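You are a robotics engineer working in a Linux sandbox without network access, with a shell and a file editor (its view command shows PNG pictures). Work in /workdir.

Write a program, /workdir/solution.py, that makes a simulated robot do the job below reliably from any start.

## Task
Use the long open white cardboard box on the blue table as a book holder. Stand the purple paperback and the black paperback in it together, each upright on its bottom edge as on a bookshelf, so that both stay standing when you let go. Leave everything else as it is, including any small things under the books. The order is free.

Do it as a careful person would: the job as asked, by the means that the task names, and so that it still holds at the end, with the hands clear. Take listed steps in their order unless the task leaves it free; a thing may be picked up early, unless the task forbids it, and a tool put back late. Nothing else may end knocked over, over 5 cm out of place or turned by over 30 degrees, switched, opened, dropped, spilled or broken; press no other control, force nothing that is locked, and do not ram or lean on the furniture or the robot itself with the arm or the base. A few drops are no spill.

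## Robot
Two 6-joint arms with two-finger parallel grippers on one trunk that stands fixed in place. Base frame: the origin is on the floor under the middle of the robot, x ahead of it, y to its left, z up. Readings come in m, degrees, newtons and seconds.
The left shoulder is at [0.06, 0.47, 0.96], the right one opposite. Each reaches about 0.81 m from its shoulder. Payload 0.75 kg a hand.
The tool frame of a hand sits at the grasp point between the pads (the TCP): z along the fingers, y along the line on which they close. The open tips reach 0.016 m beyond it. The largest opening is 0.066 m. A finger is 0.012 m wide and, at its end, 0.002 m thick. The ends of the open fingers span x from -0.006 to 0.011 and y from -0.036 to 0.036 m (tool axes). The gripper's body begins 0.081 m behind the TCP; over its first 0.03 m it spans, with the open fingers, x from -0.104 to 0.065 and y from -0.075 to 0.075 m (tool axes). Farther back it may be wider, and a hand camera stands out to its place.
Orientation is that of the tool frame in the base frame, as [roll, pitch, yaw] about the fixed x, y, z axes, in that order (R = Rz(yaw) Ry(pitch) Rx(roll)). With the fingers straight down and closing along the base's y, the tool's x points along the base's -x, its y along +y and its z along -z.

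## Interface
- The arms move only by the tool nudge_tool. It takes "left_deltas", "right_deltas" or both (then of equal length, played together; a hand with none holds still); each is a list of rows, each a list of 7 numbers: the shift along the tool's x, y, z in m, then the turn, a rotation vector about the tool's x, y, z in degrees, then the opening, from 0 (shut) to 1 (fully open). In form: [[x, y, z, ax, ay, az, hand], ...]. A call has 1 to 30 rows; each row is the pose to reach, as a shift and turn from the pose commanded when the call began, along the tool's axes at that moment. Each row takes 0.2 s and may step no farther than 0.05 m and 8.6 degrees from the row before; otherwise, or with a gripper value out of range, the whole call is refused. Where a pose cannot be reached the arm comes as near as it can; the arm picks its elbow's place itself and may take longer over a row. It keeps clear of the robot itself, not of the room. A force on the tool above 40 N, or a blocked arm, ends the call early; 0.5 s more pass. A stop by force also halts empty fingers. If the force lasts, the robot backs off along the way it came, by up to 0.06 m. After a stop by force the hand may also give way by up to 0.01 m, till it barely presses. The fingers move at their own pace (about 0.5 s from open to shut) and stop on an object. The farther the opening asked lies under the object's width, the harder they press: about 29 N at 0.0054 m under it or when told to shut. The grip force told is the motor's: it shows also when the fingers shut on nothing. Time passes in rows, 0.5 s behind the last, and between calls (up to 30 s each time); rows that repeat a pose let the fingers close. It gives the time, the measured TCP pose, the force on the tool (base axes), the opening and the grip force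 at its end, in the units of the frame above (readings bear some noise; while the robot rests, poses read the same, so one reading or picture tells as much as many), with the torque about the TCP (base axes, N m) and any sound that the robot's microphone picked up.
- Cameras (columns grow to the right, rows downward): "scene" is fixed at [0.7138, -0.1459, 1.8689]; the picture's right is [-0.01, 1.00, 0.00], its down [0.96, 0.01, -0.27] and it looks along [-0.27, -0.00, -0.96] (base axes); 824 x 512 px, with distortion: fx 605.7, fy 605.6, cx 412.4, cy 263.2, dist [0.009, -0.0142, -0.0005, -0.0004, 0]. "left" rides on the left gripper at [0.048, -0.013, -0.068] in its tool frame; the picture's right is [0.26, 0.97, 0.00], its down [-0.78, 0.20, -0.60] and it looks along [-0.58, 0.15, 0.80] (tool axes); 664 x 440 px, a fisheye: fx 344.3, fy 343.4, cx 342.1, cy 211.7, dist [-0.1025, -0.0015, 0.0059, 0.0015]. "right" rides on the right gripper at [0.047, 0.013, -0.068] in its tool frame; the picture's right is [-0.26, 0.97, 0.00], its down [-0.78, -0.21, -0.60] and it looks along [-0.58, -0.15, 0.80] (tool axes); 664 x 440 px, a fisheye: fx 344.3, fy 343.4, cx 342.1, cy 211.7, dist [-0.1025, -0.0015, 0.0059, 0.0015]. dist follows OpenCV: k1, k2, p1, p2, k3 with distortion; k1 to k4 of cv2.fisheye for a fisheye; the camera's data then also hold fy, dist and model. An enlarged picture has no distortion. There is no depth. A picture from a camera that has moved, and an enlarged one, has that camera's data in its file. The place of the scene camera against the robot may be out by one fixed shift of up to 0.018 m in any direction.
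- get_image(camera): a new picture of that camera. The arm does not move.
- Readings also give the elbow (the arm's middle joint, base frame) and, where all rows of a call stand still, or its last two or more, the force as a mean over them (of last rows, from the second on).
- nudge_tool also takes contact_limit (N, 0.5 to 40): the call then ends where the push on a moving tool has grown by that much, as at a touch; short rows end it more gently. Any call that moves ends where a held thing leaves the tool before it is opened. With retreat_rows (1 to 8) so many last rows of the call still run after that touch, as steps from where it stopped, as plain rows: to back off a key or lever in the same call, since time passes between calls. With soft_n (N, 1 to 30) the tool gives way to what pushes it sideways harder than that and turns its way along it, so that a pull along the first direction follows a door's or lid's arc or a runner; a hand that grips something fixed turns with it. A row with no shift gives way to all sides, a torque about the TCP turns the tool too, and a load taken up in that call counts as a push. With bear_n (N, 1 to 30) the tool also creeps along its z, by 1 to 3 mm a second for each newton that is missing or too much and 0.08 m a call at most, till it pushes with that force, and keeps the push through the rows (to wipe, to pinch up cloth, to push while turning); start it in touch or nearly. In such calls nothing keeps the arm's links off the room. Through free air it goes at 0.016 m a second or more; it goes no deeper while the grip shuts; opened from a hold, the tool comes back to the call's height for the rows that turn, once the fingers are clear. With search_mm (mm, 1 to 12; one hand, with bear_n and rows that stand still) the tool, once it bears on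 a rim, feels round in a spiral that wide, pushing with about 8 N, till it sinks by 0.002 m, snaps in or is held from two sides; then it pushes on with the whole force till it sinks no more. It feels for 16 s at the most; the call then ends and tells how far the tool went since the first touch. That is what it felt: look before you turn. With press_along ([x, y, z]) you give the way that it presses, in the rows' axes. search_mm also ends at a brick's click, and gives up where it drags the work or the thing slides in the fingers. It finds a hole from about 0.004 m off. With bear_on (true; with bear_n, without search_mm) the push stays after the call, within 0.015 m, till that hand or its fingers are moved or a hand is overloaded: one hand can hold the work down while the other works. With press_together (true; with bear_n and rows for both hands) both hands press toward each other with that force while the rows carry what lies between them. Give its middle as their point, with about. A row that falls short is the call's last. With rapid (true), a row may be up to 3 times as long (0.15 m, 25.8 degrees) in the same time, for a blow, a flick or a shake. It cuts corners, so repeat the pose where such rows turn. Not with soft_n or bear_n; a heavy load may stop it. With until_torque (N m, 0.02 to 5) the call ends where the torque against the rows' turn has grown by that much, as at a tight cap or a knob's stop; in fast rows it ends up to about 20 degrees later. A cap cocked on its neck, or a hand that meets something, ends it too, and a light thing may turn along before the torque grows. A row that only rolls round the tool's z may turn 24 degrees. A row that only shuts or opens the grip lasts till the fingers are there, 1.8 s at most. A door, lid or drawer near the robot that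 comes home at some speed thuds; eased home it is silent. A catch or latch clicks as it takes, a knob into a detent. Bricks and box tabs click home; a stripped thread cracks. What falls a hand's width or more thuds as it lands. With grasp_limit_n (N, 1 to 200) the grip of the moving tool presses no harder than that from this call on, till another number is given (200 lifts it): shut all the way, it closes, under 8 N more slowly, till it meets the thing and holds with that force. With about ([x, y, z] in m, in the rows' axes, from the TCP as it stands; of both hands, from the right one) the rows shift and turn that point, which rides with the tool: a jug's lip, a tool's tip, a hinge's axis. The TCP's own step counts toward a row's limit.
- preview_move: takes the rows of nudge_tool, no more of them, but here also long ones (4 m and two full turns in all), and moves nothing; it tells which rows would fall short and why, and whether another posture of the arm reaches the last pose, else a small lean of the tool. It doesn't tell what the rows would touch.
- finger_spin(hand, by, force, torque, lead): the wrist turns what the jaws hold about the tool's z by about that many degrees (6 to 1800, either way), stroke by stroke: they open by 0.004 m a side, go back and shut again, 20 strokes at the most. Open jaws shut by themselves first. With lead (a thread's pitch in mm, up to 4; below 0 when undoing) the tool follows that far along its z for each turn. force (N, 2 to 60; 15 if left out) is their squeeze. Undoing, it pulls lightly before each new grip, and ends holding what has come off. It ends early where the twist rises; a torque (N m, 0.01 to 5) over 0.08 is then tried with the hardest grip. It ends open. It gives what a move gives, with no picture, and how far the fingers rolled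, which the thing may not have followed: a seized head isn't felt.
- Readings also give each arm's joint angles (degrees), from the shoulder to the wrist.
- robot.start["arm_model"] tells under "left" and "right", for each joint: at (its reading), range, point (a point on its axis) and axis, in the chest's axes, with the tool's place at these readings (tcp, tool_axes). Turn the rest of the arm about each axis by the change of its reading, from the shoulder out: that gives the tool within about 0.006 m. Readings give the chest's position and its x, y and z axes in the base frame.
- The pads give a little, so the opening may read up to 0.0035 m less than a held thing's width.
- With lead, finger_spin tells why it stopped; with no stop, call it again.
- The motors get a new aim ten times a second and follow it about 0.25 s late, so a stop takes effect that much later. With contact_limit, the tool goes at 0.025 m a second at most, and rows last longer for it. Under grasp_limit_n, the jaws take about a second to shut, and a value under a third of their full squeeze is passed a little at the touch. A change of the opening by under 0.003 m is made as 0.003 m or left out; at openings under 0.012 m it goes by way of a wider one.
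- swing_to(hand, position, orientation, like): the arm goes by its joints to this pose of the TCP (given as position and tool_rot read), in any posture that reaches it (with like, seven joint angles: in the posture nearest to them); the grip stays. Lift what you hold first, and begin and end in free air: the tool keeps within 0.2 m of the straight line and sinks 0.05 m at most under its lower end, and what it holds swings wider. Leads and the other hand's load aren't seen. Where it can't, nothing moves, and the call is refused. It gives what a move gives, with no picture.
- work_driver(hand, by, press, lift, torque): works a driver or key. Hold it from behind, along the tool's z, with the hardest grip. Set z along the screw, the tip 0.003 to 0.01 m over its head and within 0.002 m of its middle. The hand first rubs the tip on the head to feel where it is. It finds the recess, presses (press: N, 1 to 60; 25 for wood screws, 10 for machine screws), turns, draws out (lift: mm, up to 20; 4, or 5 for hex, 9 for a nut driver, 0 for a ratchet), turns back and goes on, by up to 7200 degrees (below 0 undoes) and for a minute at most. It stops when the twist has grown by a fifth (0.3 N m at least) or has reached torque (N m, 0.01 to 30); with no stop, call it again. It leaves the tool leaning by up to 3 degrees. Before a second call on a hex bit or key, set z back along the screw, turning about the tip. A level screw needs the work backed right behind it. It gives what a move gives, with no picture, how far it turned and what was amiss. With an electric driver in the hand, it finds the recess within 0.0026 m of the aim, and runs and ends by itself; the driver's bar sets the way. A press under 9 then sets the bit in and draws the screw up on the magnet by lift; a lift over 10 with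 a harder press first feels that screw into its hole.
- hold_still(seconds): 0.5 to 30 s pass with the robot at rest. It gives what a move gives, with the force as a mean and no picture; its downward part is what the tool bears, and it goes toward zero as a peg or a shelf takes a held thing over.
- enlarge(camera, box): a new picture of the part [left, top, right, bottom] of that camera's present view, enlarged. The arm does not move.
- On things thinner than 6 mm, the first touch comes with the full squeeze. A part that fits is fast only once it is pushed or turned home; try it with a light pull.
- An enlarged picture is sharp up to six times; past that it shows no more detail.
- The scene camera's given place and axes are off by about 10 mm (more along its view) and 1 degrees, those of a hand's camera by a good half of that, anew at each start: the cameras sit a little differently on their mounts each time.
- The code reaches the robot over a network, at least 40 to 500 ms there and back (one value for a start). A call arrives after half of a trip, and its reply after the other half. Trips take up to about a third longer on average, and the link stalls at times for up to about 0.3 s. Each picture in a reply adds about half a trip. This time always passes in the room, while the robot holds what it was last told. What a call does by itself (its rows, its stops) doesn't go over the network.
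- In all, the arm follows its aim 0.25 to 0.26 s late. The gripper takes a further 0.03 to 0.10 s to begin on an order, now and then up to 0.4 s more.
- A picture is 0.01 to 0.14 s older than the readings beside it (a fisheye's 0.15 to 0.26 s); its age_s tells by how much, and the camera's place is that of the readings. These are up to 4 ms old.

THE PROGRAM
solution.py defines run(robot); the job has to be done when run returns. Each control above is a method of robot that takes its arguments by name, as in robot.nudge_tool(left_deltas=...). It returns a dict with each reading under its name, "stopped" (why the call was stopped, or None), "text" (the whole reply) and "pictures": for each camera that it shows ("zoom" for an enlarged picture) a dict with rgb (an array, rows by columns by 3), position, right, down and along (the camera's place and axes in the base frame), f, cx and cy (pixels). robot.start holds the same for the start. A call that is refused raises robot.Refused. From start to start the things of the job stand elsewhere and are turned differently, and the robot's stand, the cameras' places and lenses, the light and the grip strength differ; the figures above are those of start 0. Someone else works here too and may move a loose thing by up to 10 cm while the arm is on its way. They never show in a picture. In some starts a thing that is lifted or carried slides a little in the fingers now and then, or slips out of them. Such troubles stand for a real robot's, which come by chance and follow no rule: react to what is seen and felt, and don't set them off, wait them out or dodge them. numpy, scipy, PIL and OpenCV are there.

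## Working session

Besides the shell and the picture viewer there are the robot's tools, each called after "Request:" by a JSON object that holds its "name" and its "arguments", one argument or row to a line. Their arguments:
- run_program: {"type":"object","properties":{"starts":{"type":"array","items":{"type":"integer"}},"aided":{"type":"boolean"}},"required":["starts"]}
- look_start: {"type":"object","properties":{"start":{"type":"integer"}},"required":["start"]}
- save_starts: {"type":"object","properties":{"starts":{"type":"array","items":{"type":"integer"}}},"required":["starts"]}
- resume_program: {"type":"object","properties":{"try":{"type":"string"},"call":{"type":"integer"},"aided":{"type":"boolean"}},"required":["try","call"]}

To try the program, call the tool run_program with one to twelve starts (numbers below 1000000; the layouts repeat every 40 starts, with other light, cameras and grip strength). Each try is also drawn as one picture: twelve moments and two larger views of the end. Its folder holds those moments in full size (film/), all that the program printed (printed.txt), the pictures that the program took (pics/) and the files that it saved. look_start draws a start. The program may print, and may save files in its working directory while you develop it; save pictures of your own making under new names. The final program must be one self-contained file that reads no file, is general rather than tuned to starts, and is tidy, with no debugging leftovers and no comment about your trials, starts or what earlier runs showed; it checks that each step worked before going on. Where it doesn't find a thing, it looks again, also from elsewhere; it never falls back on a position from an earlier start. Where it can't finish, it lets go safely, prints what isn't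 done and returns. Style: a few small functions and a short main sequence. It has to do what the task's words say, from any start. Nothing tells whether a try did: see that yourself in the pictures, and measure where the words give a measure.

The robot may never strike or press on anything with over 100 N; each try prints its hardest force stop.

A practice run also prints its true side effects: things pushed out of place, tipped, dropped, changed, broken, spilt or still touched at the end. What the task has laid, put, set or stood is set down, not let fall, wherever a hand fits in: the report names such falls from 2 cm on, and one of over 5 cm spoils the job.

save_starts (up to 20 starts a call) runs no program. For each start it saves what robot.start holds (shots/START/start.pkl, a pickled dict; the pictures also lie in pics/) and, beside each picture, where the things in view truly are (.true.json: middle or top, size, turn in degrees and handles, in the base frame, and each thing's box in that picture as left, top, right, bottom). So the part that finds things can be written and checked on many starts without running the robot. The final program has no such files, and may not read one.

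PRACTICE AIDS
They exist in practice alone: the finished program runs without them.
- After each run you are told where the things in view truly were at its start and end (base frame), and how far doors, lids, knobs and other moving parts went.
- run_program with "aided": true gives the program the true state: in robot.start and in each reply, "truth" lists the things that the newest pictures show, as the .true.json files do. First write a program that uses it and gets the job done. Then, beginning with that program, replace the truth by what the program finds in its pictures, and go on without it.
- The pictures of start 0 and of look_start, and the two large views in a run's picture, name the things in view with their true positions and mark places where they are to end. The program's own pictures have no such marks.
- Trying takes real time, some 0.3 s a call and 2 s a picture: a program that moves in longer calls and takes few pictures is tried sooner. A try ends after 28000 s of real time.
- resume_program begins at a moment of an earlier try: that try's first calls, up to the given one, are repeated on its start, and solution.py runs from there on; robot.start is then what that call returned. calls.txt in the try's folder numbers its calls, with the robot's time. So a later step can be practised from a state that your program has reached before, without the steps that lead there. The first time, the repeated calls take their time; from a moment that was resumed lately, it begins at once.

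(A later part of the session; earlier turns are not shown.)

View /workdir/view/m0.png

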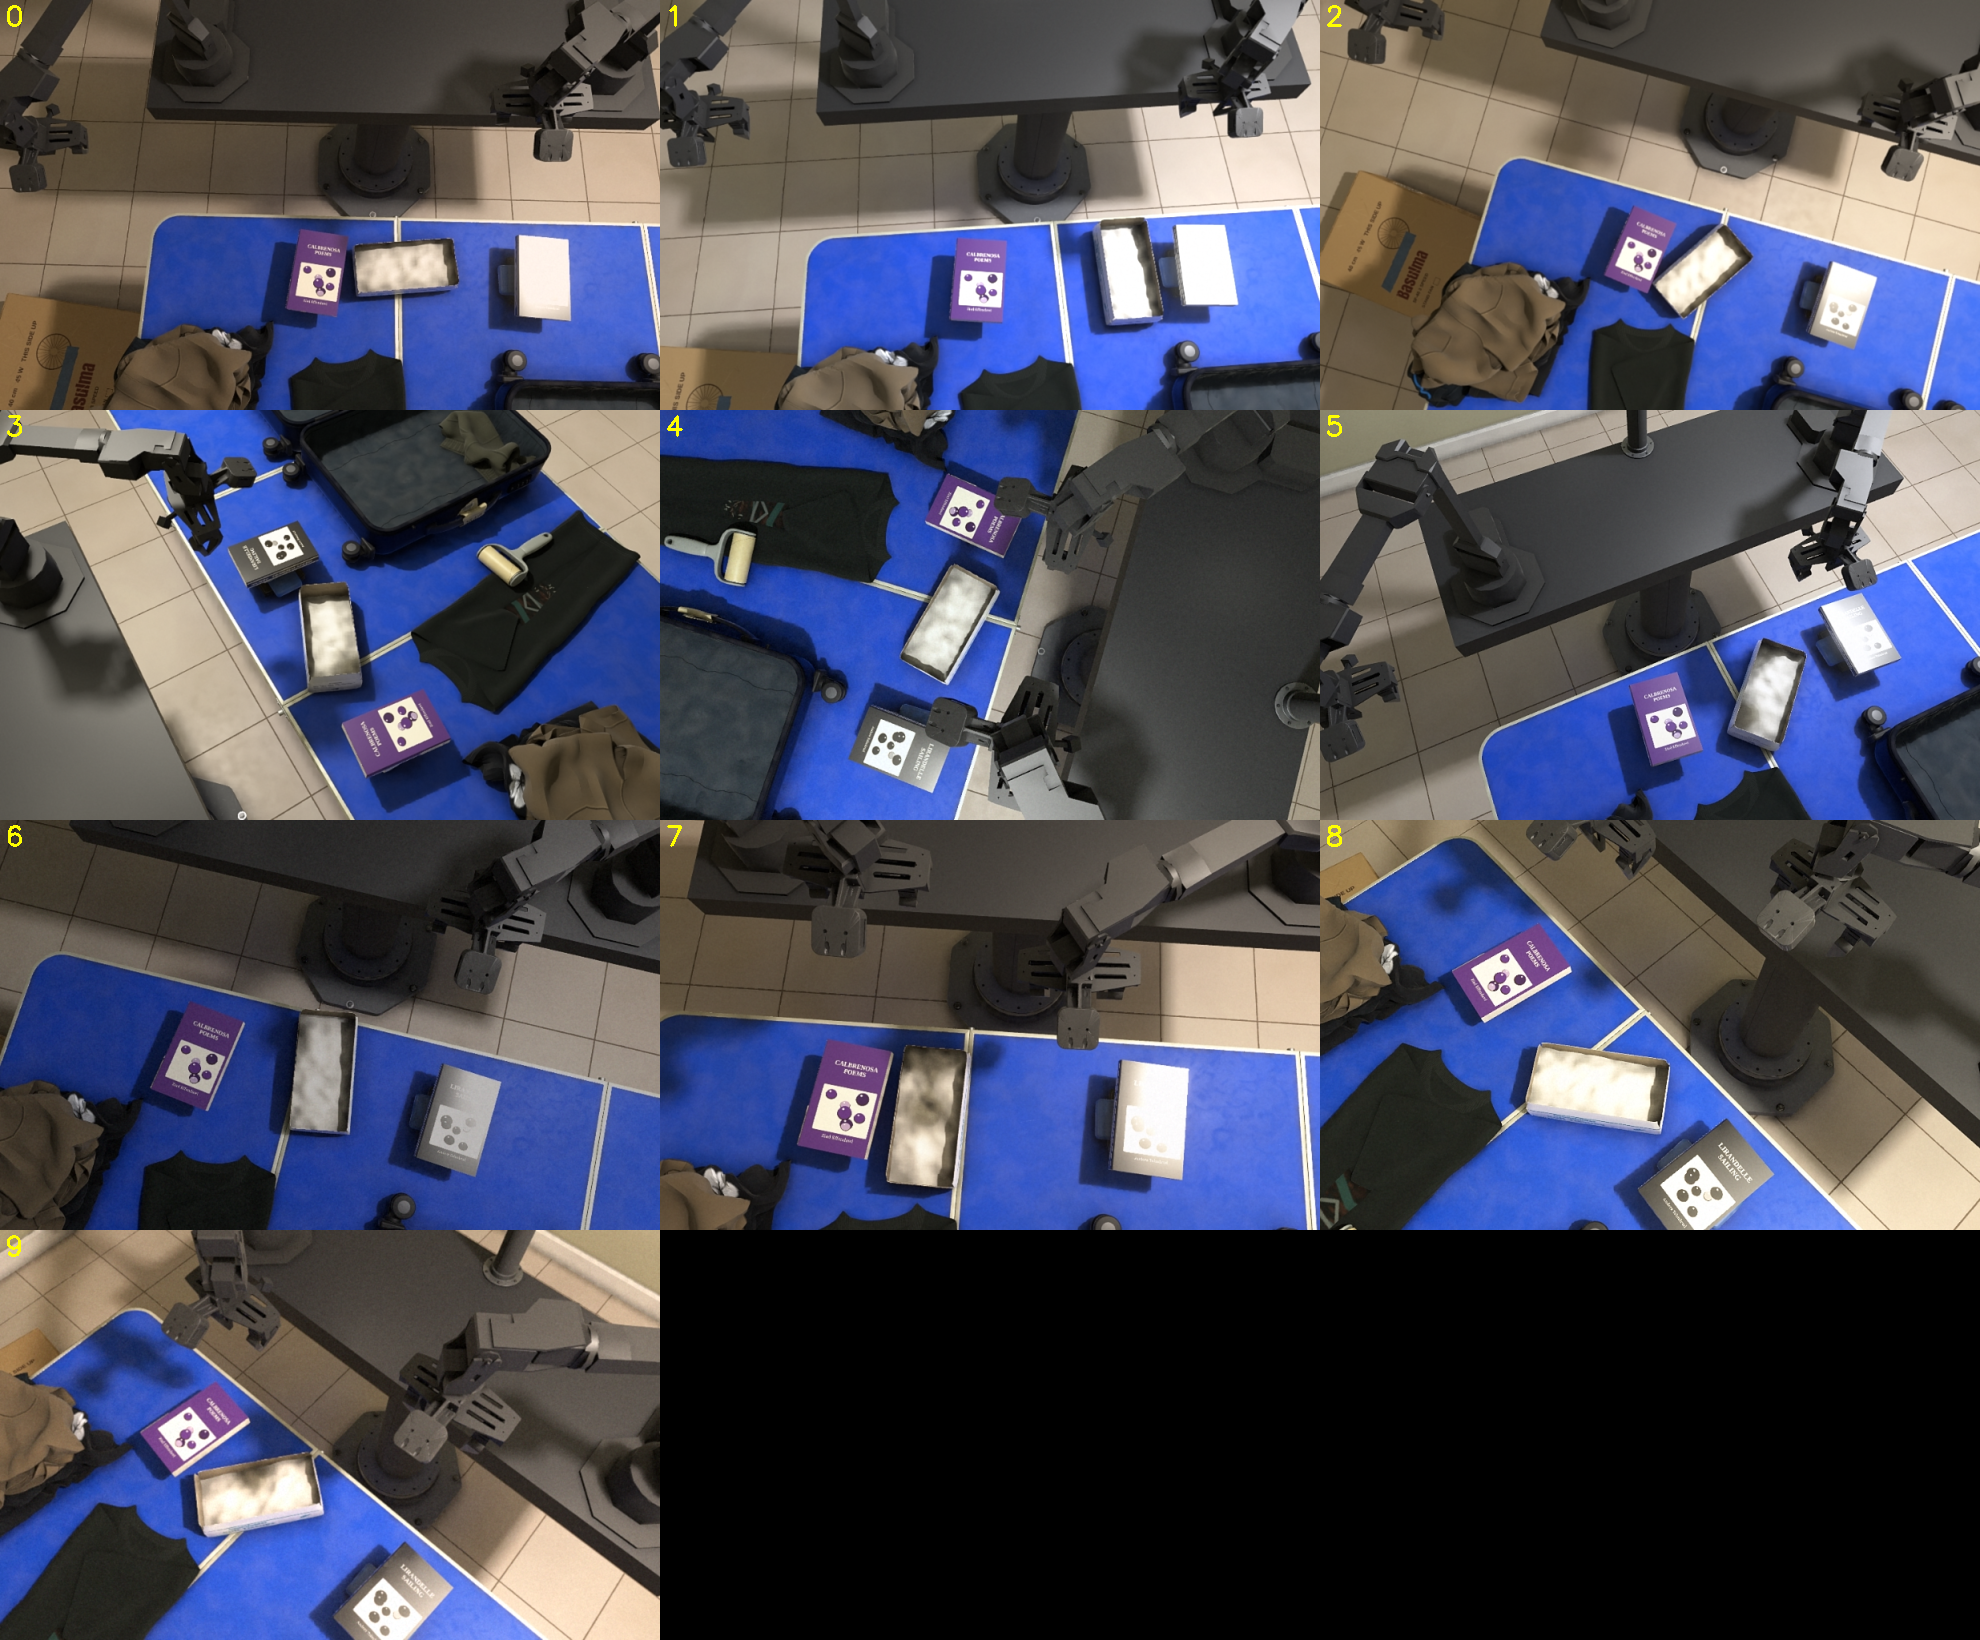

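View /workdir/view/m1.png

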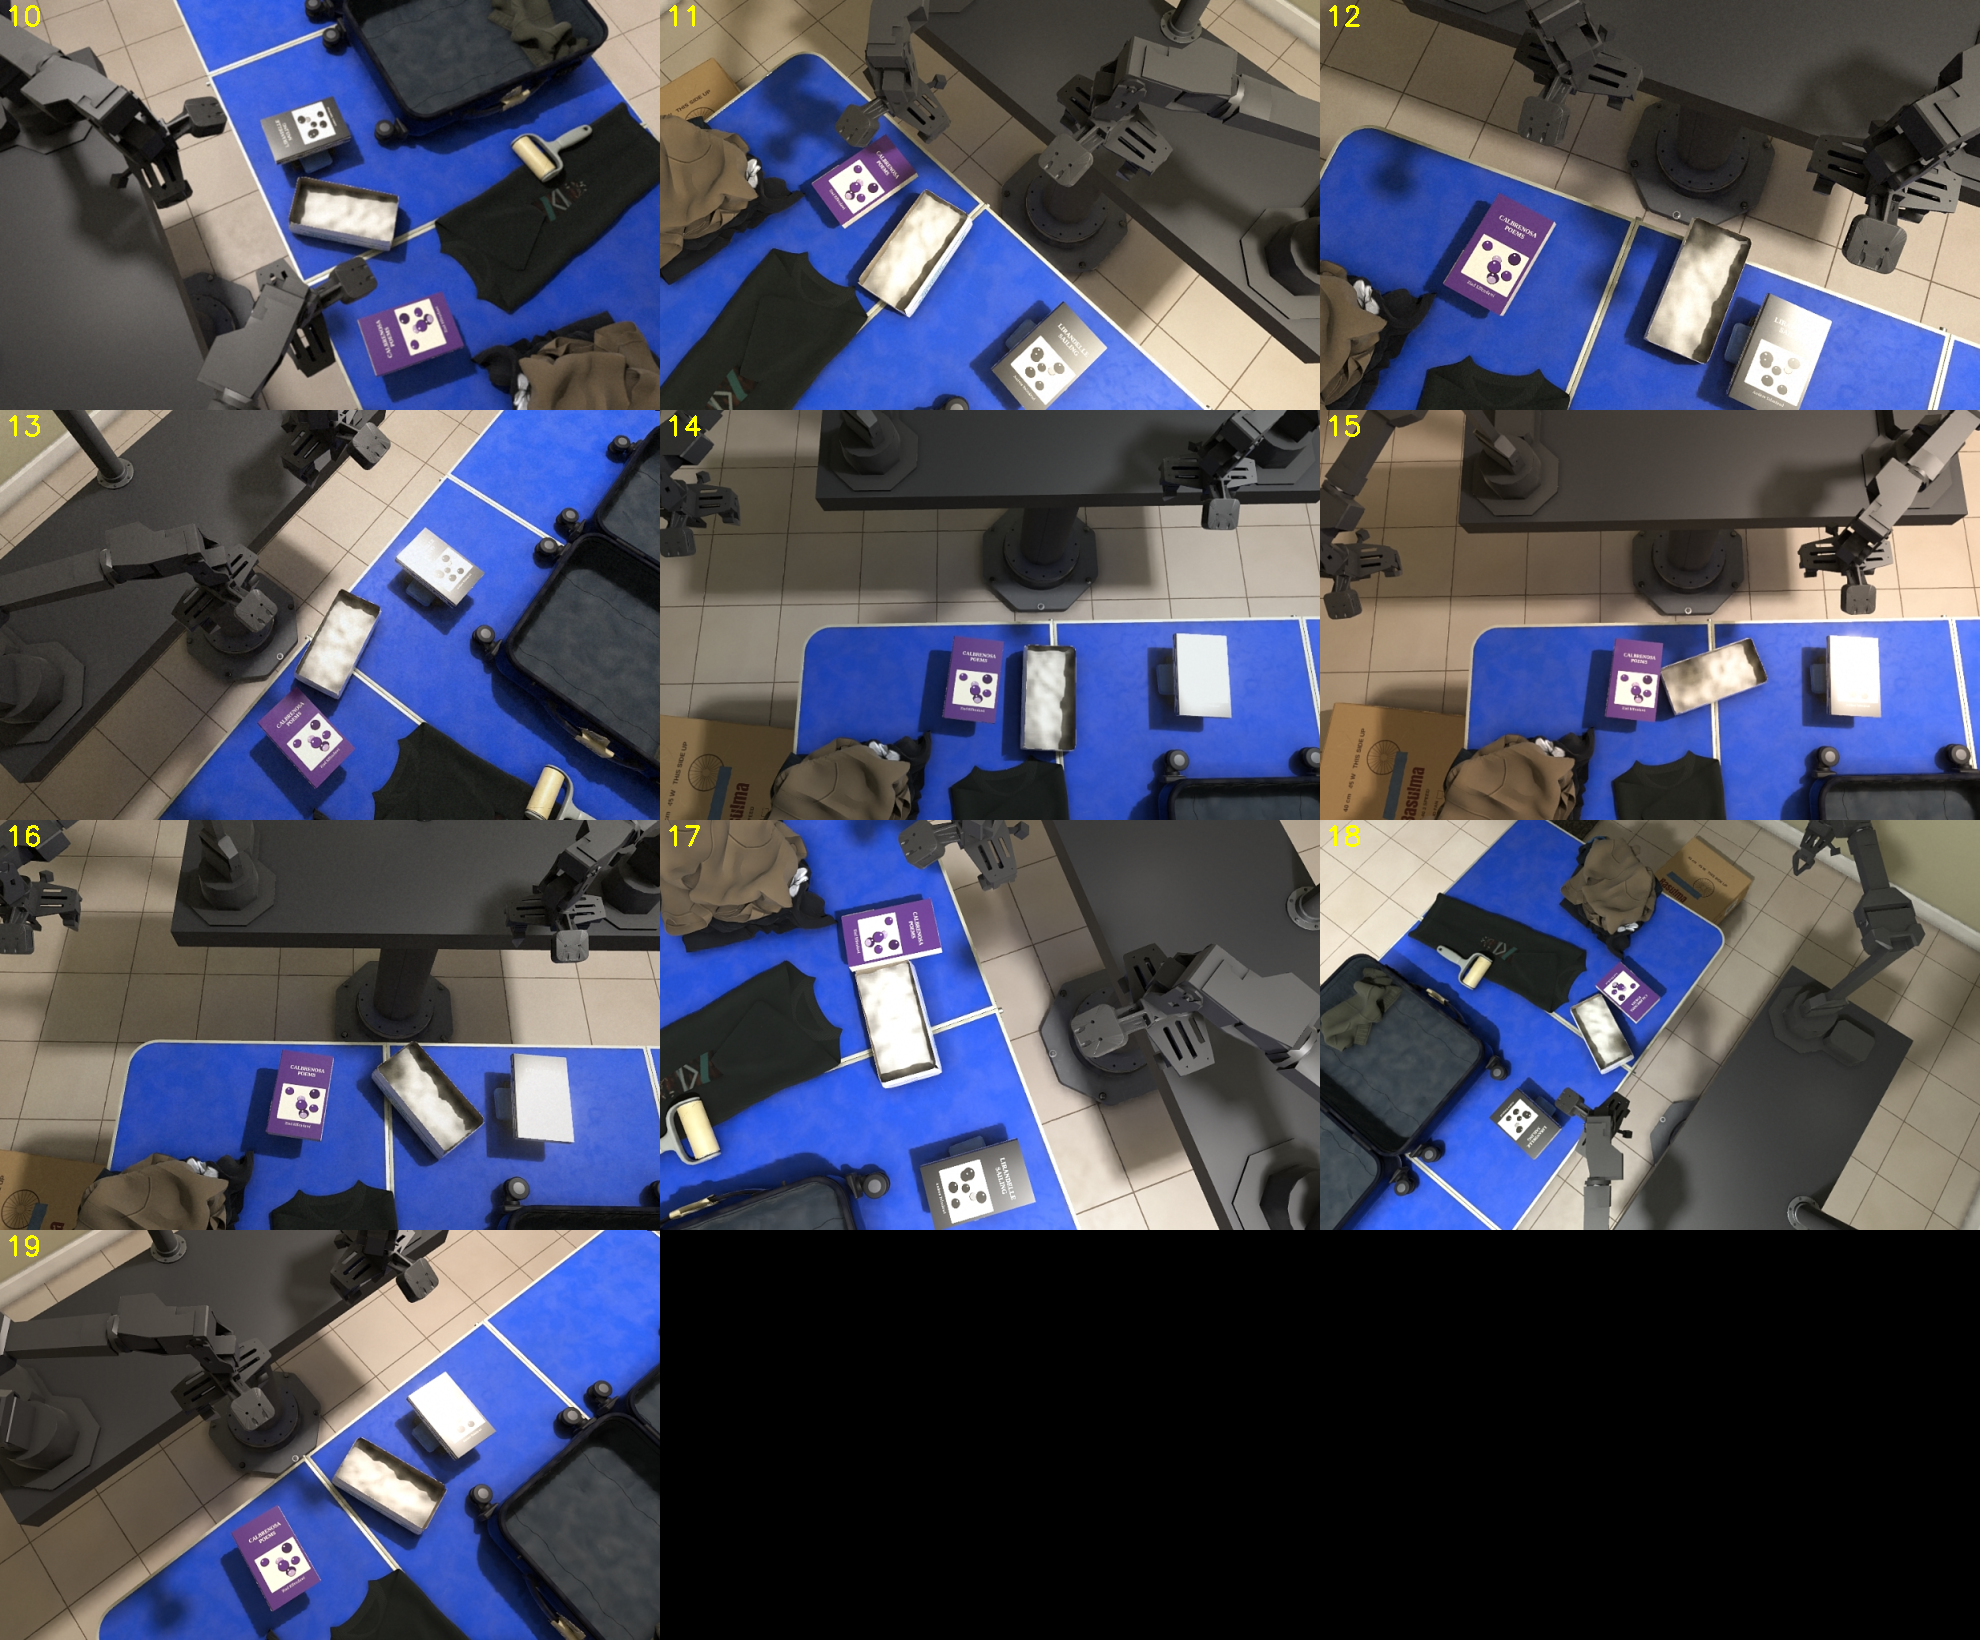

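View /workdir/view/m3.png

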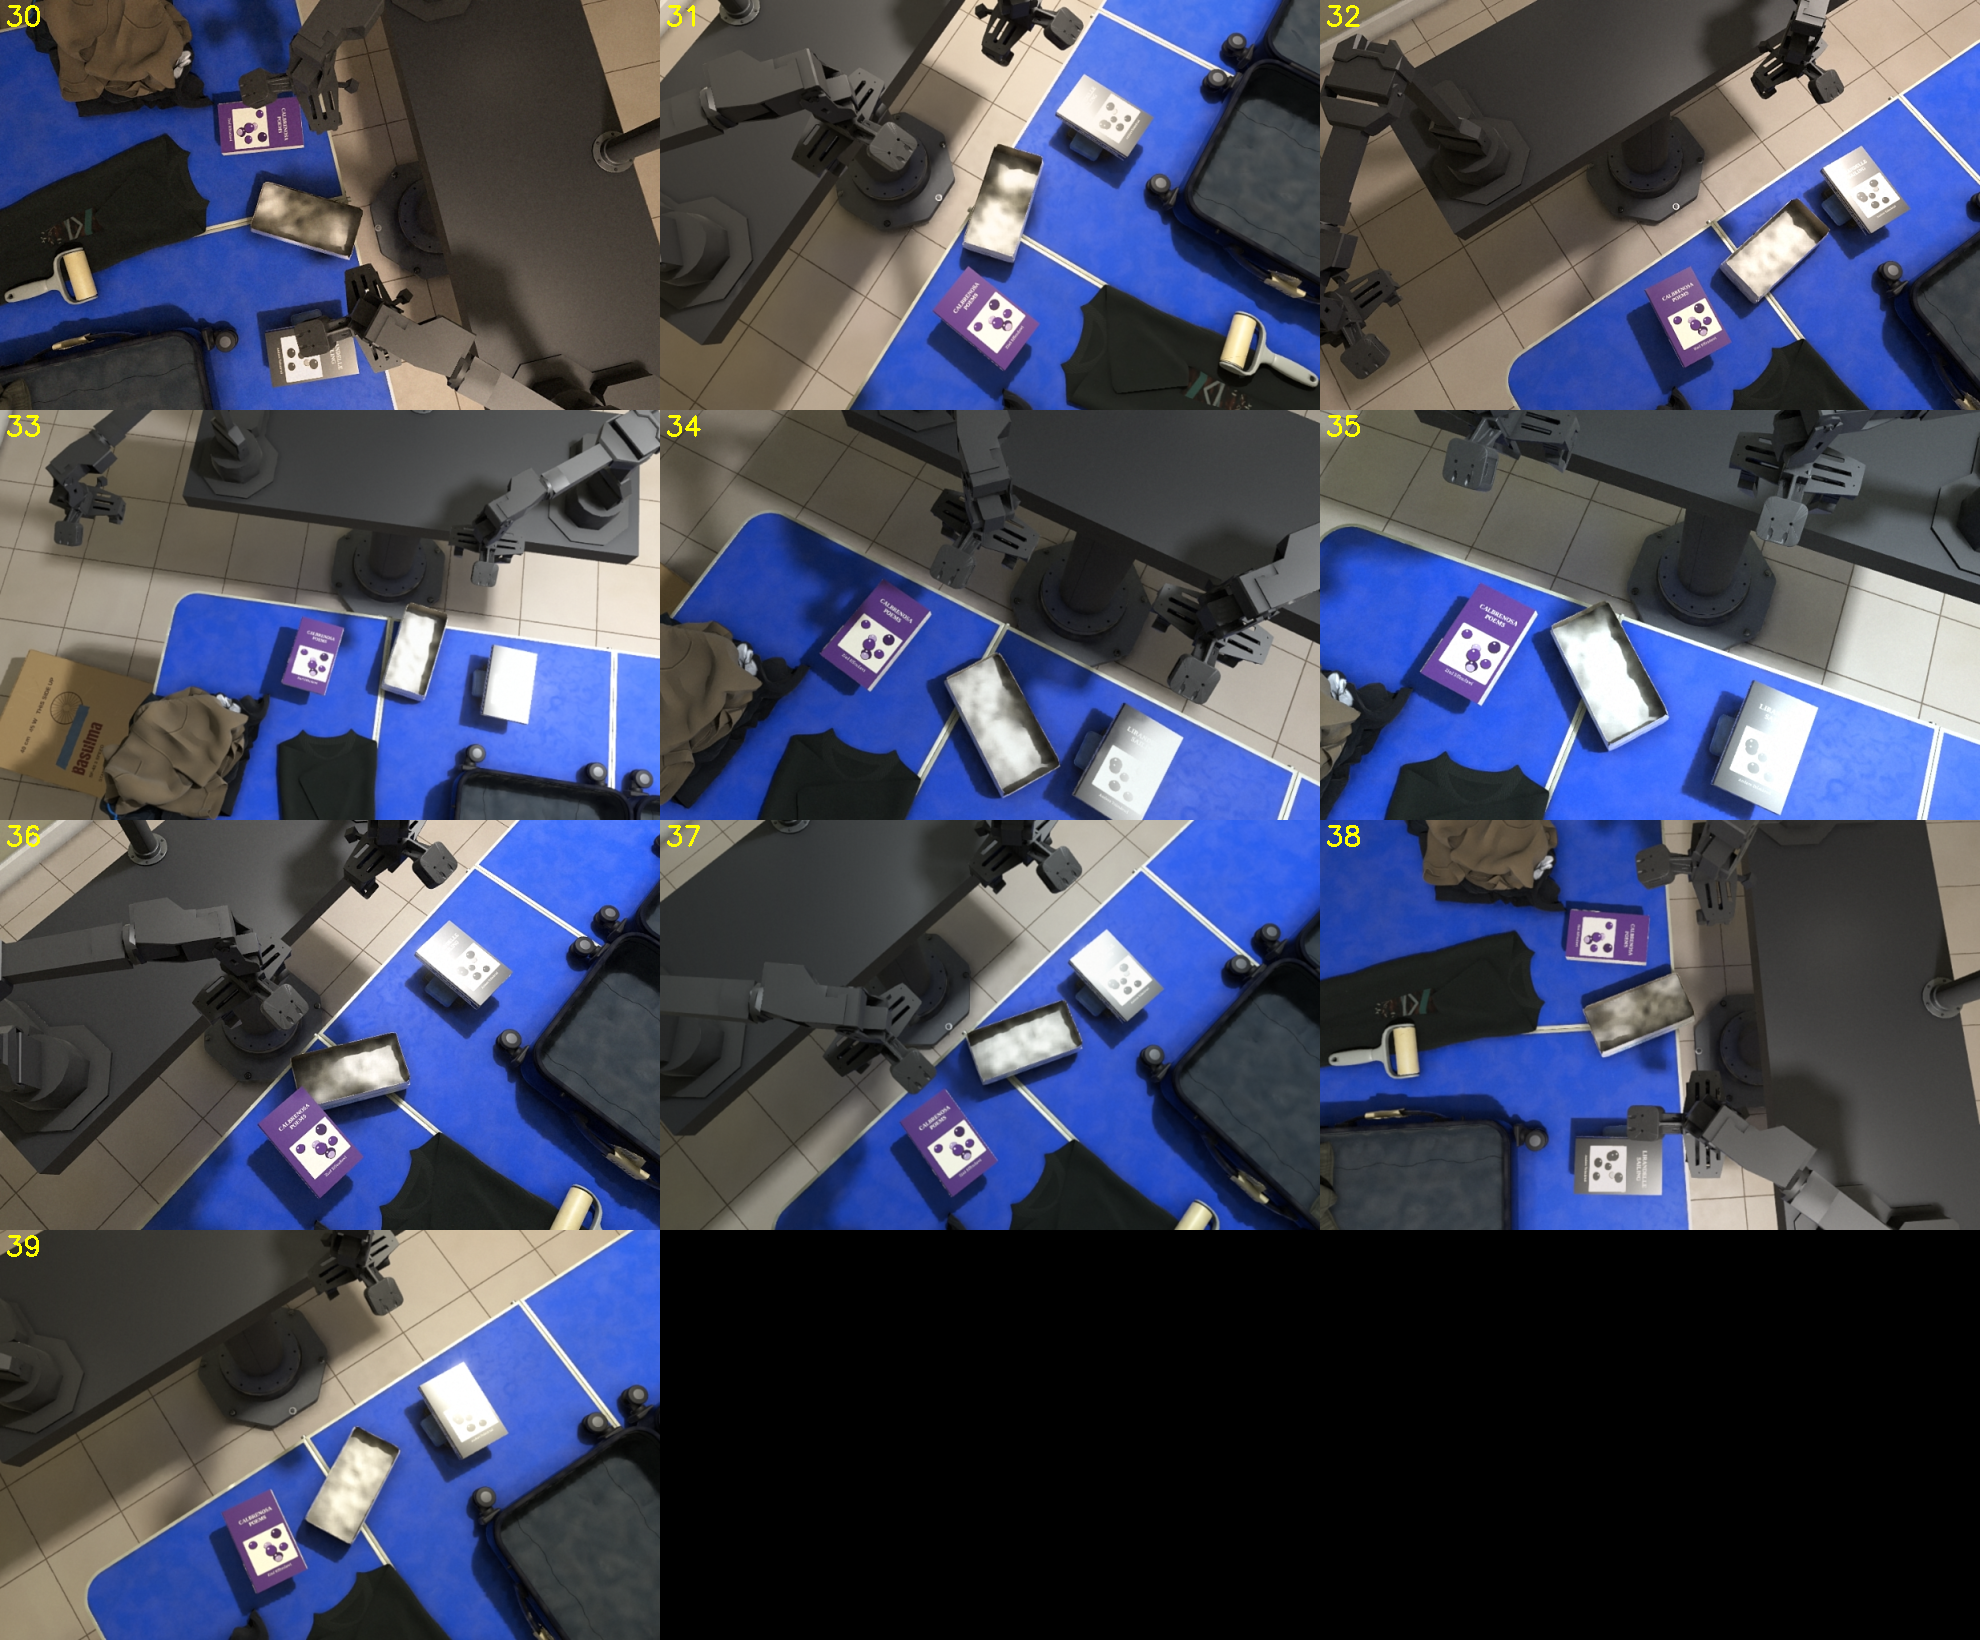

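```bash
mkdir -p /workdir/dev; cd /workdir/dev; cat > kin.py <<'EOF'
import numpy as np
from scipy.spatial.transform import Rotation as Rot
UP,FORE,HAND=0.3059,0.300,0.1997
BEND=np.radians(11.31)
SH={'left':np.array([0.06,0.47,0.96]),'right':np.array([0.06,-0.47,0.96])}
SG={'left':np.array([-1,1,1,-1,1,-1.]),'right':np.ones(6)}
LO=np.radians([-175,-104,2,-175,-105,-175]);HI=np.radians([175,70,178,175,126,175])
def Rz(a): c,s=np.cos(a),np.sin(a); return np.array([[c,-s,0],[s,c,0],[0,0,1]])
def Ry(a): c,s=np.cos(a),np.sin(a); return np.array([[c,0,s],[0,1,0],[-s,0,c]])
def fk(side,q):
    q=q*SG[side]
    A=Rz(q[0]); el=SH[side]+A@Ry(q[1]+BEND)@[0,0,UP]
    F=A@Ry(q[1]+q[2]); w=el+F@[0,0,FORE]
    R=F@Rz(q[3])@Ry(q[4])@Rz(q[5])
    return w+R[:,2]*HAND,R,el,w
if __name__=='__main__':
    import pickle
    for s in range(0,40,6):
        d=pickle.load(open(f'../shots/{s}/start.pkl','rb'))
        for side in SH:
            q=np.radians(np.delete(d[side+'_joint angles'],2))
            p,R,el,w=fk(side,q)
            print(side,np.round((p-d[side+'_position'])*1000,1),np.round(Rot.from_matrix(R.T@Rot.from_euler('xyz',d[side+'_tool_rot'],degrees=True).as_matrix()).as_rotvec(degrees=True),1),np.round((el-d[side+'_elbow'])*1000,1))
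EOF
python3 kin.py
cat > truth.py <<'EOF'
import json,numpy as np
def layout(s):
    T=json.load(open(f'/workdir/shots/{s%40}/pics/000_scene.true.json'))['things']
    b=sorted([t for t in T if t['name']=='paperback'],key=lambda t:t['centre'][1])
    box=[t for t in T if t['name']=='tissue box'][0]
    return b[0],b[1],box
EOF
cat > reach0.py <<'EOF'
from kin import *
from truth import *
for s in range(40):
    p,k,box=layout(s)
    c=np.array(box['centre'][:2]);y=np.radians(box['yaw'])
    out=[]
    for side in SH:
        row=[]
        for phimax in (0,20,35):
          for al in (45,60,80):
            best=9
            for phi in np.radians(np.arange(-phimax,phimax+1,5)):
                eu=0.056*np.cos(phi)+0.011*abs(np.sin(phi));ev=0.056*abs(np.sin(phi))+0.011*np.cos(phi)
                for flip in (0,np.pi):
                    for u in np.linspace(-1,1,5)*(0.113-0.012-eu):
                        for v in np.array([-1,1])*max(0,0.056-0.012-ev):
                            P=c+Rz(y)[:2,:2]@[u,v]; dd=np.array([np.cos(y+phi+flip),np.sin(y+phi+flip)])
                            a=np.radians(al)
                            w=P-dd*(0.02+HAND*np.sin(a)); z=0.875+0.085+HAND*np.cos(a)-0.96
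                            best=min(best,np.hypot(np.linalg.norm(w-SH[side][:2]),z))
            row.append(best)
        out.append(' '.join('%3d'%(r*1000) for r in row))
    print('%2d'%s,c,'%4d'%(box['yaw']%180),' | '.join(out))
EOF
python3 reach0.py
```

```text
left [-0.  -0.3 -0.1] [-0.  -0.1 -0.1] [-0.1 -0.3 -0.1]
right [ 0.4 -0.4  0.2] [ 0. -0. -0.] [0.4 0.3 0.3]
left [ 0.3 -0.2 -0.7] [ 0.  -0.1  0. ] [ 0.4 -0.2 -0.5]
right [ 0.6 -0.  -0.1] [ 0.  -0.   0.1] [ 0.3  0.  -0.5]
left [ 0.1 -0.1 -0.5] [ 0.1 -0.1 -0.1] [ 0.  -0.4  0.2]
right [ 0.4  0.4 -0.6] [-0.1 -0.1 -0. ] [ 0.1  0.3 -0.1]
left [ 0.2 -0.6 -0.2] [ 0.   0.  -0.1] [ 0.1 -0.8  0.1]
right [ 0.1 -0.5 -0.3] [-0.1 -0.1  0. ] [-0.  -0.4  0.3]
left [ 0.  -0.3 -0.6] [-0.  -0.1 -0.1] [ 0.2 -0.4  0.2]
right [ 0.2 -0.7 -0.1] [0. 0. 0.] [ 0.5 -0.5 -0.3]
left [ 0.4 -0.1  0.1] [-0.1 -0.   0. ] [-0.1  0.3 -0.2]
right [ 0.2 -0.1 -0. ] [-0.  -0.1 -0. ] [-0.2  0.1  0.2]
left [ 0.3 -0.3 -0.1] [-0.  0.  0.] [-0.2 -0.  -0.5]
right [ 0.2  0.6 -0.4] [-0.  -0.1 -0. ] [ 0.6  0.9 -0.2]
 0 [0.527 0.01 ]   96 506 478 456 486 448 418 478 437 404 | 548 527 510 521 489 463 507 469 438
 1 [0.593 0.099]    0 490 459 434 473 434 402 468 427 393 | 643 619 601 618 585 559 606 569 538
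 2 [ 0.612 -0.076]  146 584 545 514 584 544 513 584 544 513 | 619 610 603 584 563 547 560 532 509
 3 [0.562 0.077]   65 604 596 589 569 549 533 544 517 495 | 555 516 486 552 511 479 552 511 479
 4 [0.487 0.042]   78 509 492 479 478 449 427 459 423 394 | 494 459 431 482 442 409 482 440 407
 5 [0.533 0.008]  135 477 435 401 477 435 401 477 435 401 | 664 663 662 627 614 605 599 577 560
 6 [ 0.521 -0.003]    9 554 535 521 524 494 471 507 470 441 | 500 470 446 482 443 412 476 435 401
 7 [ 0.516 -0.154]  178 651 630 614 623 592 568 608 572 543 | 407 376 352 387 347 314 381 337 301
 8 [ 0.569 -0.029]  129 523 483 450 523 483 450 523 483 450 | 662 659 658 625 611 601 597 574 557
 9 [ 0.507 -0.061]  143 506 466 433 505 464 431 505 464 431 | 580 572 566 544 525 510 519 492 470
10 [0.55  0.001]  143 490 449 415 490 449 415 490 449 415 | 653 647 642 617 599 585 592 566 545
11 [ 0.527 -0.067]   12 621 607 596 589 563 543 569 536 510 | 448 413 385 436 394 360 435 392 357
12 [0.487 0.1  ]  178 421 392 369 400 361 329 392 349 313 | 603 585 571 574 544 521 557 521 492
13 [0.473 0.022]  101 447 413 386 431 391 357 429 386 351 | 525 504 488 497 465 440 482 444 413
14 [ 0.638 -0.073]  176 637 609 587 617 581 552 610 571 540 | 547 518 496 528 490 461 521 480 448
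15 [ 0.541 -0.006]  108 502 467 439 492 451 418 491 450 416 | 591 579 569 558 534 515 536 504 479
16 [ 0.544 -0.021]   38 668 663 659 631 615 602 606 580 561 | 473 432 398 473 432 398 473 432 398
17 [ 0.598 -0.079]   86 637 614 597 611 579 553 598 561 531 | 543 522 505 516 484 458 502 464 433
18 [ 0.547 -0.087]  154 557 521 492 550 510 478 550 510 478 | 547 535 525 513 489 470 491 459 434
19 [0.58  0.051]   20 573 558 546 542 515 493 523 488 461 | 556 521 493 547 507 475 547 507 475
20 [ 0.434 -0.087]  129 483 442 408 483 442 408 483 442 408 | 521 515 511 485 468 454 459 432 411
21 [ 0.539 -0.067]  133 532 492 459 532 492 459 532 492 459 | 614 611 609 578 563 552 550 526 508
22 [0.585 0.005]    4 565 541 521 541 506 479 529 490 459 | 553 524 501 534 496 466 527 487 454
23 [ 0.5   -0.041]   54 639 631 624 603 584 568 578 551 530 | 429 387 352 429 386 351 429 386 351
24 [ 0.553 -0.034]  113 522 485 455 516 475 443 516 475 443 | 607 599 592 572 552 536 548 520 498
25 [0.469 0.024]   16 531 519 509 498 473 454 476 443 418 | 482 450 425 465 425 393 461 419 385
26 [ 0.503 -0.078]   39 696 694 693 659 646 637 630 609 592 | 409 366 331 409 366 331 409 366 331
27 [0.517 0.136]  171 398 362 332 387 344 308 386 343 306 | 669 655 644 637 612 592 617 584 559
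28 [ 0.53  -0.136]  149 581 545 516 576 536 504 576 536 504 | 515 505 496 481 458 441 458 427 402
29 [ 0.542 -0.131]   11 681 667 657 648 623 604 628 596 571 | 416 378 347 407 364 328 407 364 328
30 [ 0.45  -0.015]  151 444 406 375 437 395 360 437 395 360 | 571 563 557 536 516 501 511 484 461
31 [ 0.509 -0.062]  104 519 484 456 509 469 436 509 468 435 | 527 513 503 494 468 448 473 439 413
32 [ 0.592 -0.034]   97 580 552 530 560 523 494 552 512 480 | 588 572 559 557 529 508 539 504 476
33 [0.493 0.071]  170 429 396 370 413 372 339 410 367 331 | 605 591 580 573 547 527 552 519 493
34 [ 0.582 -0.016]   56 686 679 675 650 632 618 625 599 578 | 504 465 433 502 462 428 502 462 428
35 [ 0.519 -0.074]   48 687 681 677 651 633 620 626 600 579 | 421 379 344 421 379 344 421 379 344
36 [ 0.466 -0.078]   55 630 621 614 594 575 559 570 542 521 | 382 339 303 382 338 302 382 338 302
37 [0.51  0.021]   65 582 573 565 546 526 510 522 494 471 | 481 442 410 478 437 403 478 437 403
38 [ 0.44  -0.016]   19 568 559 551 532 512 495 508 480 457 | 429 395 368 415 373 339 412 369 334
39 [ 0.602 -0.02 ]  119 544 506 476 540 500 468 540 500 468 | 674 666 661 638 619 605 613 587 566
```

```bash
cd /workdir/dev; cat >> kin.py <<'EOF'
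EOF
python3 - <<'EOF'
s=open('kin.py').read()
s=s[:s.index("if __name__")]
s+='''
def ik(side,p,R):
    """both wrist branches"""
    w=p-HAND*R[:,2]-SH[side]
    r=np.hypot(w[0],w[1]);d=np.hypot(r,w[2])
    c=(d*d-UP*UP-FORE*FORE)/(2*UP*FORE)
    if abs(c)>1: return []
    e=np.arccos(c)
    a=np.arctan2(r,w[2])-np.arctan2(FORE*np.sin(e),UP+FORE*np.cos(e))
    q1=np.arctan2(w[1],w[0]);q2=a-BEND;q3=e+BEND
    M=(Rz(q1)@Ry(q2+q3)).T@R
    out=[]
    for s in (1,-1):
        q5=s*np.arccos(np.clip(M[2,2],-1,1))
        q4=np.arctan2(s*M[1,2],s*M[0,2]);q6=np.arctan2(s*M[2,1],-s*M[2,0])
        q=np.array([q1,q2,q3,q4,q5,q6])*SG[side]
        if np.all(q>LO) and np.all(q<HI): out.append(q)
    return out
def frame(z,x):
    z=np.array(z,float);z/=np.linalg.norm(z);x=np.array(x,float);x=x-z*(x@z);x/=np.linalg.norm(x)
    return np.column_stack([x,np.cross(z,x),z])
def seven(q): return [float(v) for v in np.insert(np.degrees(q),2,0)]
def rpy(R): return [float(v) for v in Rot.from_matrix(R).as_euler('xyz',degrees=True)]
'''
open('kin.py','w').write(s)
EOF
cat > exp1.py <<'EOF'
import os,pickle,time
def run(robot):
    print(os.getcwd(),os.listdir('.'),os.path.exists('/workdir/dev'))
    log=[]
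    def rec(r,tag):
        log.append((tag,r)); print('==',tag,list(r['pictures']) if 'pictures' in r else None, r['stopped'])
        return r
    def swing(side,p,R,br=0):
        qs=ik(side,np.array(p),R); q=min(qs,key=lambda q:abs(q[3]))
        r=rec(robot.swing_to(hand=side,position=list(map(float,p)),orientation=rpy(R),like=seven(q)),'swing '+side)
        print(np.round(seven(q),1),r[side+'_joint angles'],np.round(np.array(r[side+'_position'])-p,4),np.round(Rot.from_matrix(R.T@Rot.from_euler('xyz',r[side+'_tool_rot'],degrees=True).as_matrix()).as_rotvec(degrees=True),1),r['time_s'])
        return r
    print([t for t in robot.start.get('truth',[])])
    r=rec(robot.enlarge(camera='scene',box=[420,270,600,390]),'zoom')
    print({k:v for k,v in r['pictures']['zoom'].items() if k!='rgb'})
    r=swing('left',[0.46,0.06,0.93],frame([0.25,-0.25,-1],[-1,0.6,0]))
    print(r['text'])
    r=rec(robot.get_image(camera='left'),'left')
    print(r['text'])
    r=rec(robot.nudge_tool(left_deltas=[[0,0,-0.03,0,0,0,0.3]]),'nudge'); print(r['text'])
    r=rec(robot.get_image(camera='left'),'left')
    swing('left',[0.42,0.05,1.05],frame([0.2,-1,0],[0,0,-1]))
    swing('right',[0.33,-0.08,1.05],frame([0.3,1,-0.4],[0,0,-1]))
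    rec(robot.nudge_tool(left_deltas=[[0,0,0,0,0,0,1]]),'open')
    rec(robot.get_image(camera='right'),'right')
    rec(robot.get_image(camera='scene'),'scene')
    rec(robot.enlarge(camera='scene',box=[480,170,740,330]),'zoom')
    swing('left',[0.42,0.05,1.05],frame([0.2,-1,0],[-1,0,0]))
    rec(robot.enlarge(camera='scene',box=[480,170,740,330]),'zoom')
    pickle.dump(log,open('log.pkl','wb'))
EOF
cat kin.py exp1.py > ../solution.py
```

```text
(no output)
```

Request:
{"name": "run_program", "arguments": {
  "starts": [0],
  "aided": true
}}

```text
start 0: the program ran to its end; ended at 16 s after 13 calls; force stops 0; side effects: none; picture: runs/003_start0/film.png
truly, at the start (base frame, m): paperback middle [0.551, -0.188, 0.799], turned 88.0 degrees; tissue box middle [0.527, 0.01, 0.756], turned 96.0 degrees; paperback middle [0.55, 0.307, 0.799], turned 88.0 degrees; power bank middle [0.55, 0.3, 0.746], turned -180.0 degrees
truly, at the end (base frame, m): paperback middle [0.551, -0.188, 0.799], turned 88.0 degrees; tissue box middle [0.527, 0.01, 0.756], turned 96.0 degrees; paperback middle [0.55, 0.307, 0.799], turned 88.0 degrees; soap box middle [0.55, 0.3, 0.771], turned 180.0 degrees; power bank middle [0.55, 0.3, 0.746], turned -180.0 degrees; soap box middle [0.55, -0.2, 0.737], turned 180.0 degrees; wallet middle [0.55, 0.3, 0.729], turned 180.0 degrees; back left wheel middle [0.728, 0.249, 0.754], turned to -0.0 degrees (shut 0.0, open 360.0); back left castor middle [0.748, 0.239, 0.754], turned to 2.2 degrees (shut 0.0, open 360.0)
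truly, parts that move: back left wheel turns from 0 (shut) to 360 (open) degrees: -0 at the start, -0 to -0 on the way, -0 at the end; back left castor turns from 0 (shut) to 360 (open) degrees: 2.2 at the start, 2.2 to 2.2 on the way, 2.2 at the end
: -3.6, 'cy': -29.2, 'age_s': 0.061}
== swing left [] None
[45.8 32.7  0.  69.1 -0.3 58.7 15.8] [46.0, 33.1, 0.0, 70.0, -0.3, 59.0, 16.2] [-0.005   0.0028 -0.0087] [-0.3  1.5 -0.3] 2.1
time_s: 2.1
left_position: [0.455, 0.0628, 0.9213]
left_tool_rot: [-175.1, 17.3, 150.9]
left_ft_force: [-15.1, 14.2, -1.2]
left_torque: [0.2, 0.29, 0.04]
left_gripper_width: 0.066
left_gripper_force: 0.1
left_joint angles: [46.0, 33.1, 0.0, 70.0, -0.3, 59.0, 16.2]
left_elbow: [0.2081, 0.3169, 1.1789]
right_position: [0.3432, -0.6937, 0.9648]
right_tool_rot: [178.4, -1.7, 179.9]
right_ft_force: [2.0, -1.7, 1.0]
right_torque: [-0.05, 0.15, -0.02]
right_gripper_width: 0.066
right_gripper_force: 0.1
right_joint angles: [-38.4, 4.5, 0.0, 102.9, 0.2, 74.9, -38.5]
right_elbow: [0.1249, -0.5221, 1.254]
chest position: [-0.0, -0.0, 0.9599]
chest axes: [[1.0, 0.0, 0.0], [0.0, 1.0, 0.0], [0.0, 0.0, 1.0]]
== left ['left'] None
taken
== nudge [] None
time_s: 3.9
left_position: [0.4499, 0.0681, 0.9284]
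left_tool_rot: [-175.7, 15.7, 150.3]
left_ft_force: [-1.9, 2.3, -8.2]
left_torque: [-0.29, -0.17, 0.02]
left_gripper_width: 0.02
left_gripper_force: 0.1
left_joint angles: [45.9, 32.3, 0.0, 69.6, -0.2, 61.9, 15.7]
left_elbow: [0.207, 0.3191, 1.182]
right_position: [0.3431, -0.6938, 0.9648]
right_tool_rot: [178.4, -1.7, 179.9]
right_ft_force: [2.2, -0.6, 0.2]
right_torque: [0.0, 0.18, -0.01]
right_gripper_width: 0.066
right_gripper_force: 0.1
right_joint angles: [-38.5, 4.5, 0.0, 103.0, 0.2, 74.9, -38.5]
right_elbow: [0.1249, -0.5221, 1.254]
left joints allow a turn about the tool's z of: [190.0, -160.0]
chest position: [-0.0, -0.0, 0.9599]
chest axes: [[1.0, 0.0, 0.0], [0.0, 1.0, 0.0], [0.0, 0.0, 1.0]]
== left ['left'] None
solution.py:60: UserWarning: Gimbal lock detected. Setting third angle to zero since it is not possible to uniquely determine all angles.
  swing('left',[0.42,0.05,1.05],frame([0.2,-1,0],[0,0,-1]))
== swing left [] None
[ 34.9  17.9   0.  108.3 -58.3 -54.3  43.4] [35.1, 20.3, 0.0, 108.0, -58.7, -53.8, 43.3] [ 0.0024 -0.0033 -0.0231] [ 0.   2.2 -1.3] 7.5
== swing right [] None
[ 44.3  -4.1   0.  122.4 -81.  -27.3  68.7] [44.2, -4.1, 0.0, 123.0, -80.8, -26.6, 68.6] [ 0.0008 -0.0029 -0.0052] [0.6 0.6 0.4] 10.9
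== open [] None
== right ['right'] None
== scene ['scene'] None
== zoom ['zoom'] None
== swing left [] None
[ 34.9  17.9   0.  108.3 -58.3 -54.3 133.4] [35.0, 20.1, 0.0, 108.3, -58.7, -54.2, 133.2] [ 0.0017 -0.0019 -0.0216] [-1.9  0.1 -1.1] 15.6
== zoom ['zoom'] None
```

```bash
cd /workdir/runs/003_start0; ls -R . | head -60; head -c 1500 printed.txt; cat calls.txt
```

```text
.:
calls.txt
film
film.png
log.pkl
pics
printed.txt
solution.py

./film:
00_0s.png
01_0s.png
02_8s.png
03_8s.png
04_8s.png
05_13s.png
06_13s.png
07_13s.png
08_13s.png
09_13s.png
10_16s.png
11_16s.png

./pics:
000_left.json
000_left.png
000_right.json
000_right.png
000_scene.json
000_scene.png
001_zoom.json
001_zoom.png
003_left.json
003_left.png
005_left.json
005_left.png
010_right.json
010_right.png
012_scene.json
012_scene.png
013_zoom.json
013_zoom.png
015_zoom.json
015_zoom.png
/workdir/runs/003_start0 ['.link', 'solution.py', 'printed.txt', 'pics'] True
[{'name': 'paperback', 'centre': [0.551, -0.188, 0.799], 'size': [0.022, 0.112, 0.178], 'yaw': 88.0, 'tilt': 90, 'foot_top_z': [0.788, 0.81]}, {'name': 'tissue box', 'centre': [0.527, 0.01, 0.756], 'size': [0.232, 0.118, 0.072], 'yaw': 96.0, 'tilt': 0, 'foot_top_z': [0.72, 0.792]}, {'name': 'paperback', 'centre': [0.55, 0.307, 0.799], 'size': [0.022, 0.112, 0.178], 'yaw': 88.0, 'tilt': 90, 'foot_top_z': [0.788, 0.81]}, {'name': 'power bank', 'centre': [0.55, 0.3, 0.746], 'size': [0.068, 0.14, 0.016], 'yaw': -180.0, 'tilt': 0, 'foot_top_z': [0.738, 0.754]}]
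== zoom ['zoom'] None
{'position': array([ 0.7138, -0.1459,  1.8689]), 'right': array([-0.0106,  0.9999,  0.    ]), 'down': array([ 0.9616,  0.0102, -0.2744]), 'along': array([-0.2744, -0.0029, -0.9616]), 'f': 2580.4, 'cx': -3.6, 'cy': -29.2, 'age_s': 0.061}
== swing left [] None
[45.8 32.7  0.  69.1 -0.3 58.7 15.8] [46.0, 33.1, 0.0, 70.0, -0.3, 59.0, 16.2] [-0.005   0.0028 -0.0087] [-0.3  1.5 -0.3] 2.1
time_s: 2.1
left_position: [0.455, 0.0628, 0.9213]
left_tool_rot: [-175.1, 17.3, 150.9]
left_ft_force: [-15.1, 14.2, -1.2]
left_torque: [0.2, 0.29, 0.04]
left_gripper_width: 0.066
left_gripper_force: 0.1
left_joint angles: [46.0, 33.1, 0.0, 70.0, -0.3, 59.0, 16.2]
left_elbow: [0.2081, 0.3169, 1.1789]
right_position: [0.3432, -0.6937, 0.9648]
right_tool_rot: [178.4, -1.7, 179.9]
right_ft_force: [2.0, -1.7, 1.0]
right_torque: [-0.05, 0.15, -0.02]
rig1 0.2 s enlarge
2 2.1 s swing_to
3 2.3 s get_image
4 3.9 s nudge_tool
5 4.2 s get_image
6 7.5 s swing_to
7 10.9 s swing_to
8 12.3 s nudge_tool
9 12.6 s get_image
10 12.9 s get_image
11 13.3 s enlarge
12 15.6 s swing_to
13 15.8 s enlarge
```

```bash
cd /workdir/dev; cat > mont.py <<'EOF'
import sys,cv2,numpy as np
def mont(files,out,cols=2,w=664,h=440,gamma=1.0):
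    ims=[]
    for f in files:
        im=cv2.imread(f) if isinstance(f,str) else f
        s=min(w/im.shape[1],h/im.shape[0]); im=cv2.resize(im,None,fx=s,fy=s,interpolation=cv2.INTER_AREA if s<1 else cv2.INTER_CUBIC)
        if gamma!=1: im=(255*(im/255.)**gamma).astype(np.uint8)
        c=np.zeros((h,w,3),np.uint8); c[:im.shape[0],:im.shape[1]]=im[:h,:w]
        if isinstance(f,str): cv2.putText(c,f.split('/')[-1][:-4],(4,16),0,0.5,(0,255,255),1)
        ims.append(c)
    while len(ims)%cols: ims.append(np.zeros_like(ims[0]))
    cv2.imwrite(out,np.vstack([np.hstack(ims[i:i+cols]) for i in range(0,len(ims),cols)]))
if __name__=='__main__':
    mont(sys.argv[4:],'/workdir/view/'+sys.argv[1]+'.png',int(sys.argv[2]),int(sys.argv[3]),int(int(sys.argv[3])*0.665),0.8)
EOF
R=../runs/003_start0/pics; python3 mont.py a 2 760 $R/001_zoom.png $R/003_left.png $R/005_left.png $R/010_right.png $R/013_zoom.png $R/015_zoom.png
```

```text
(no output)
```

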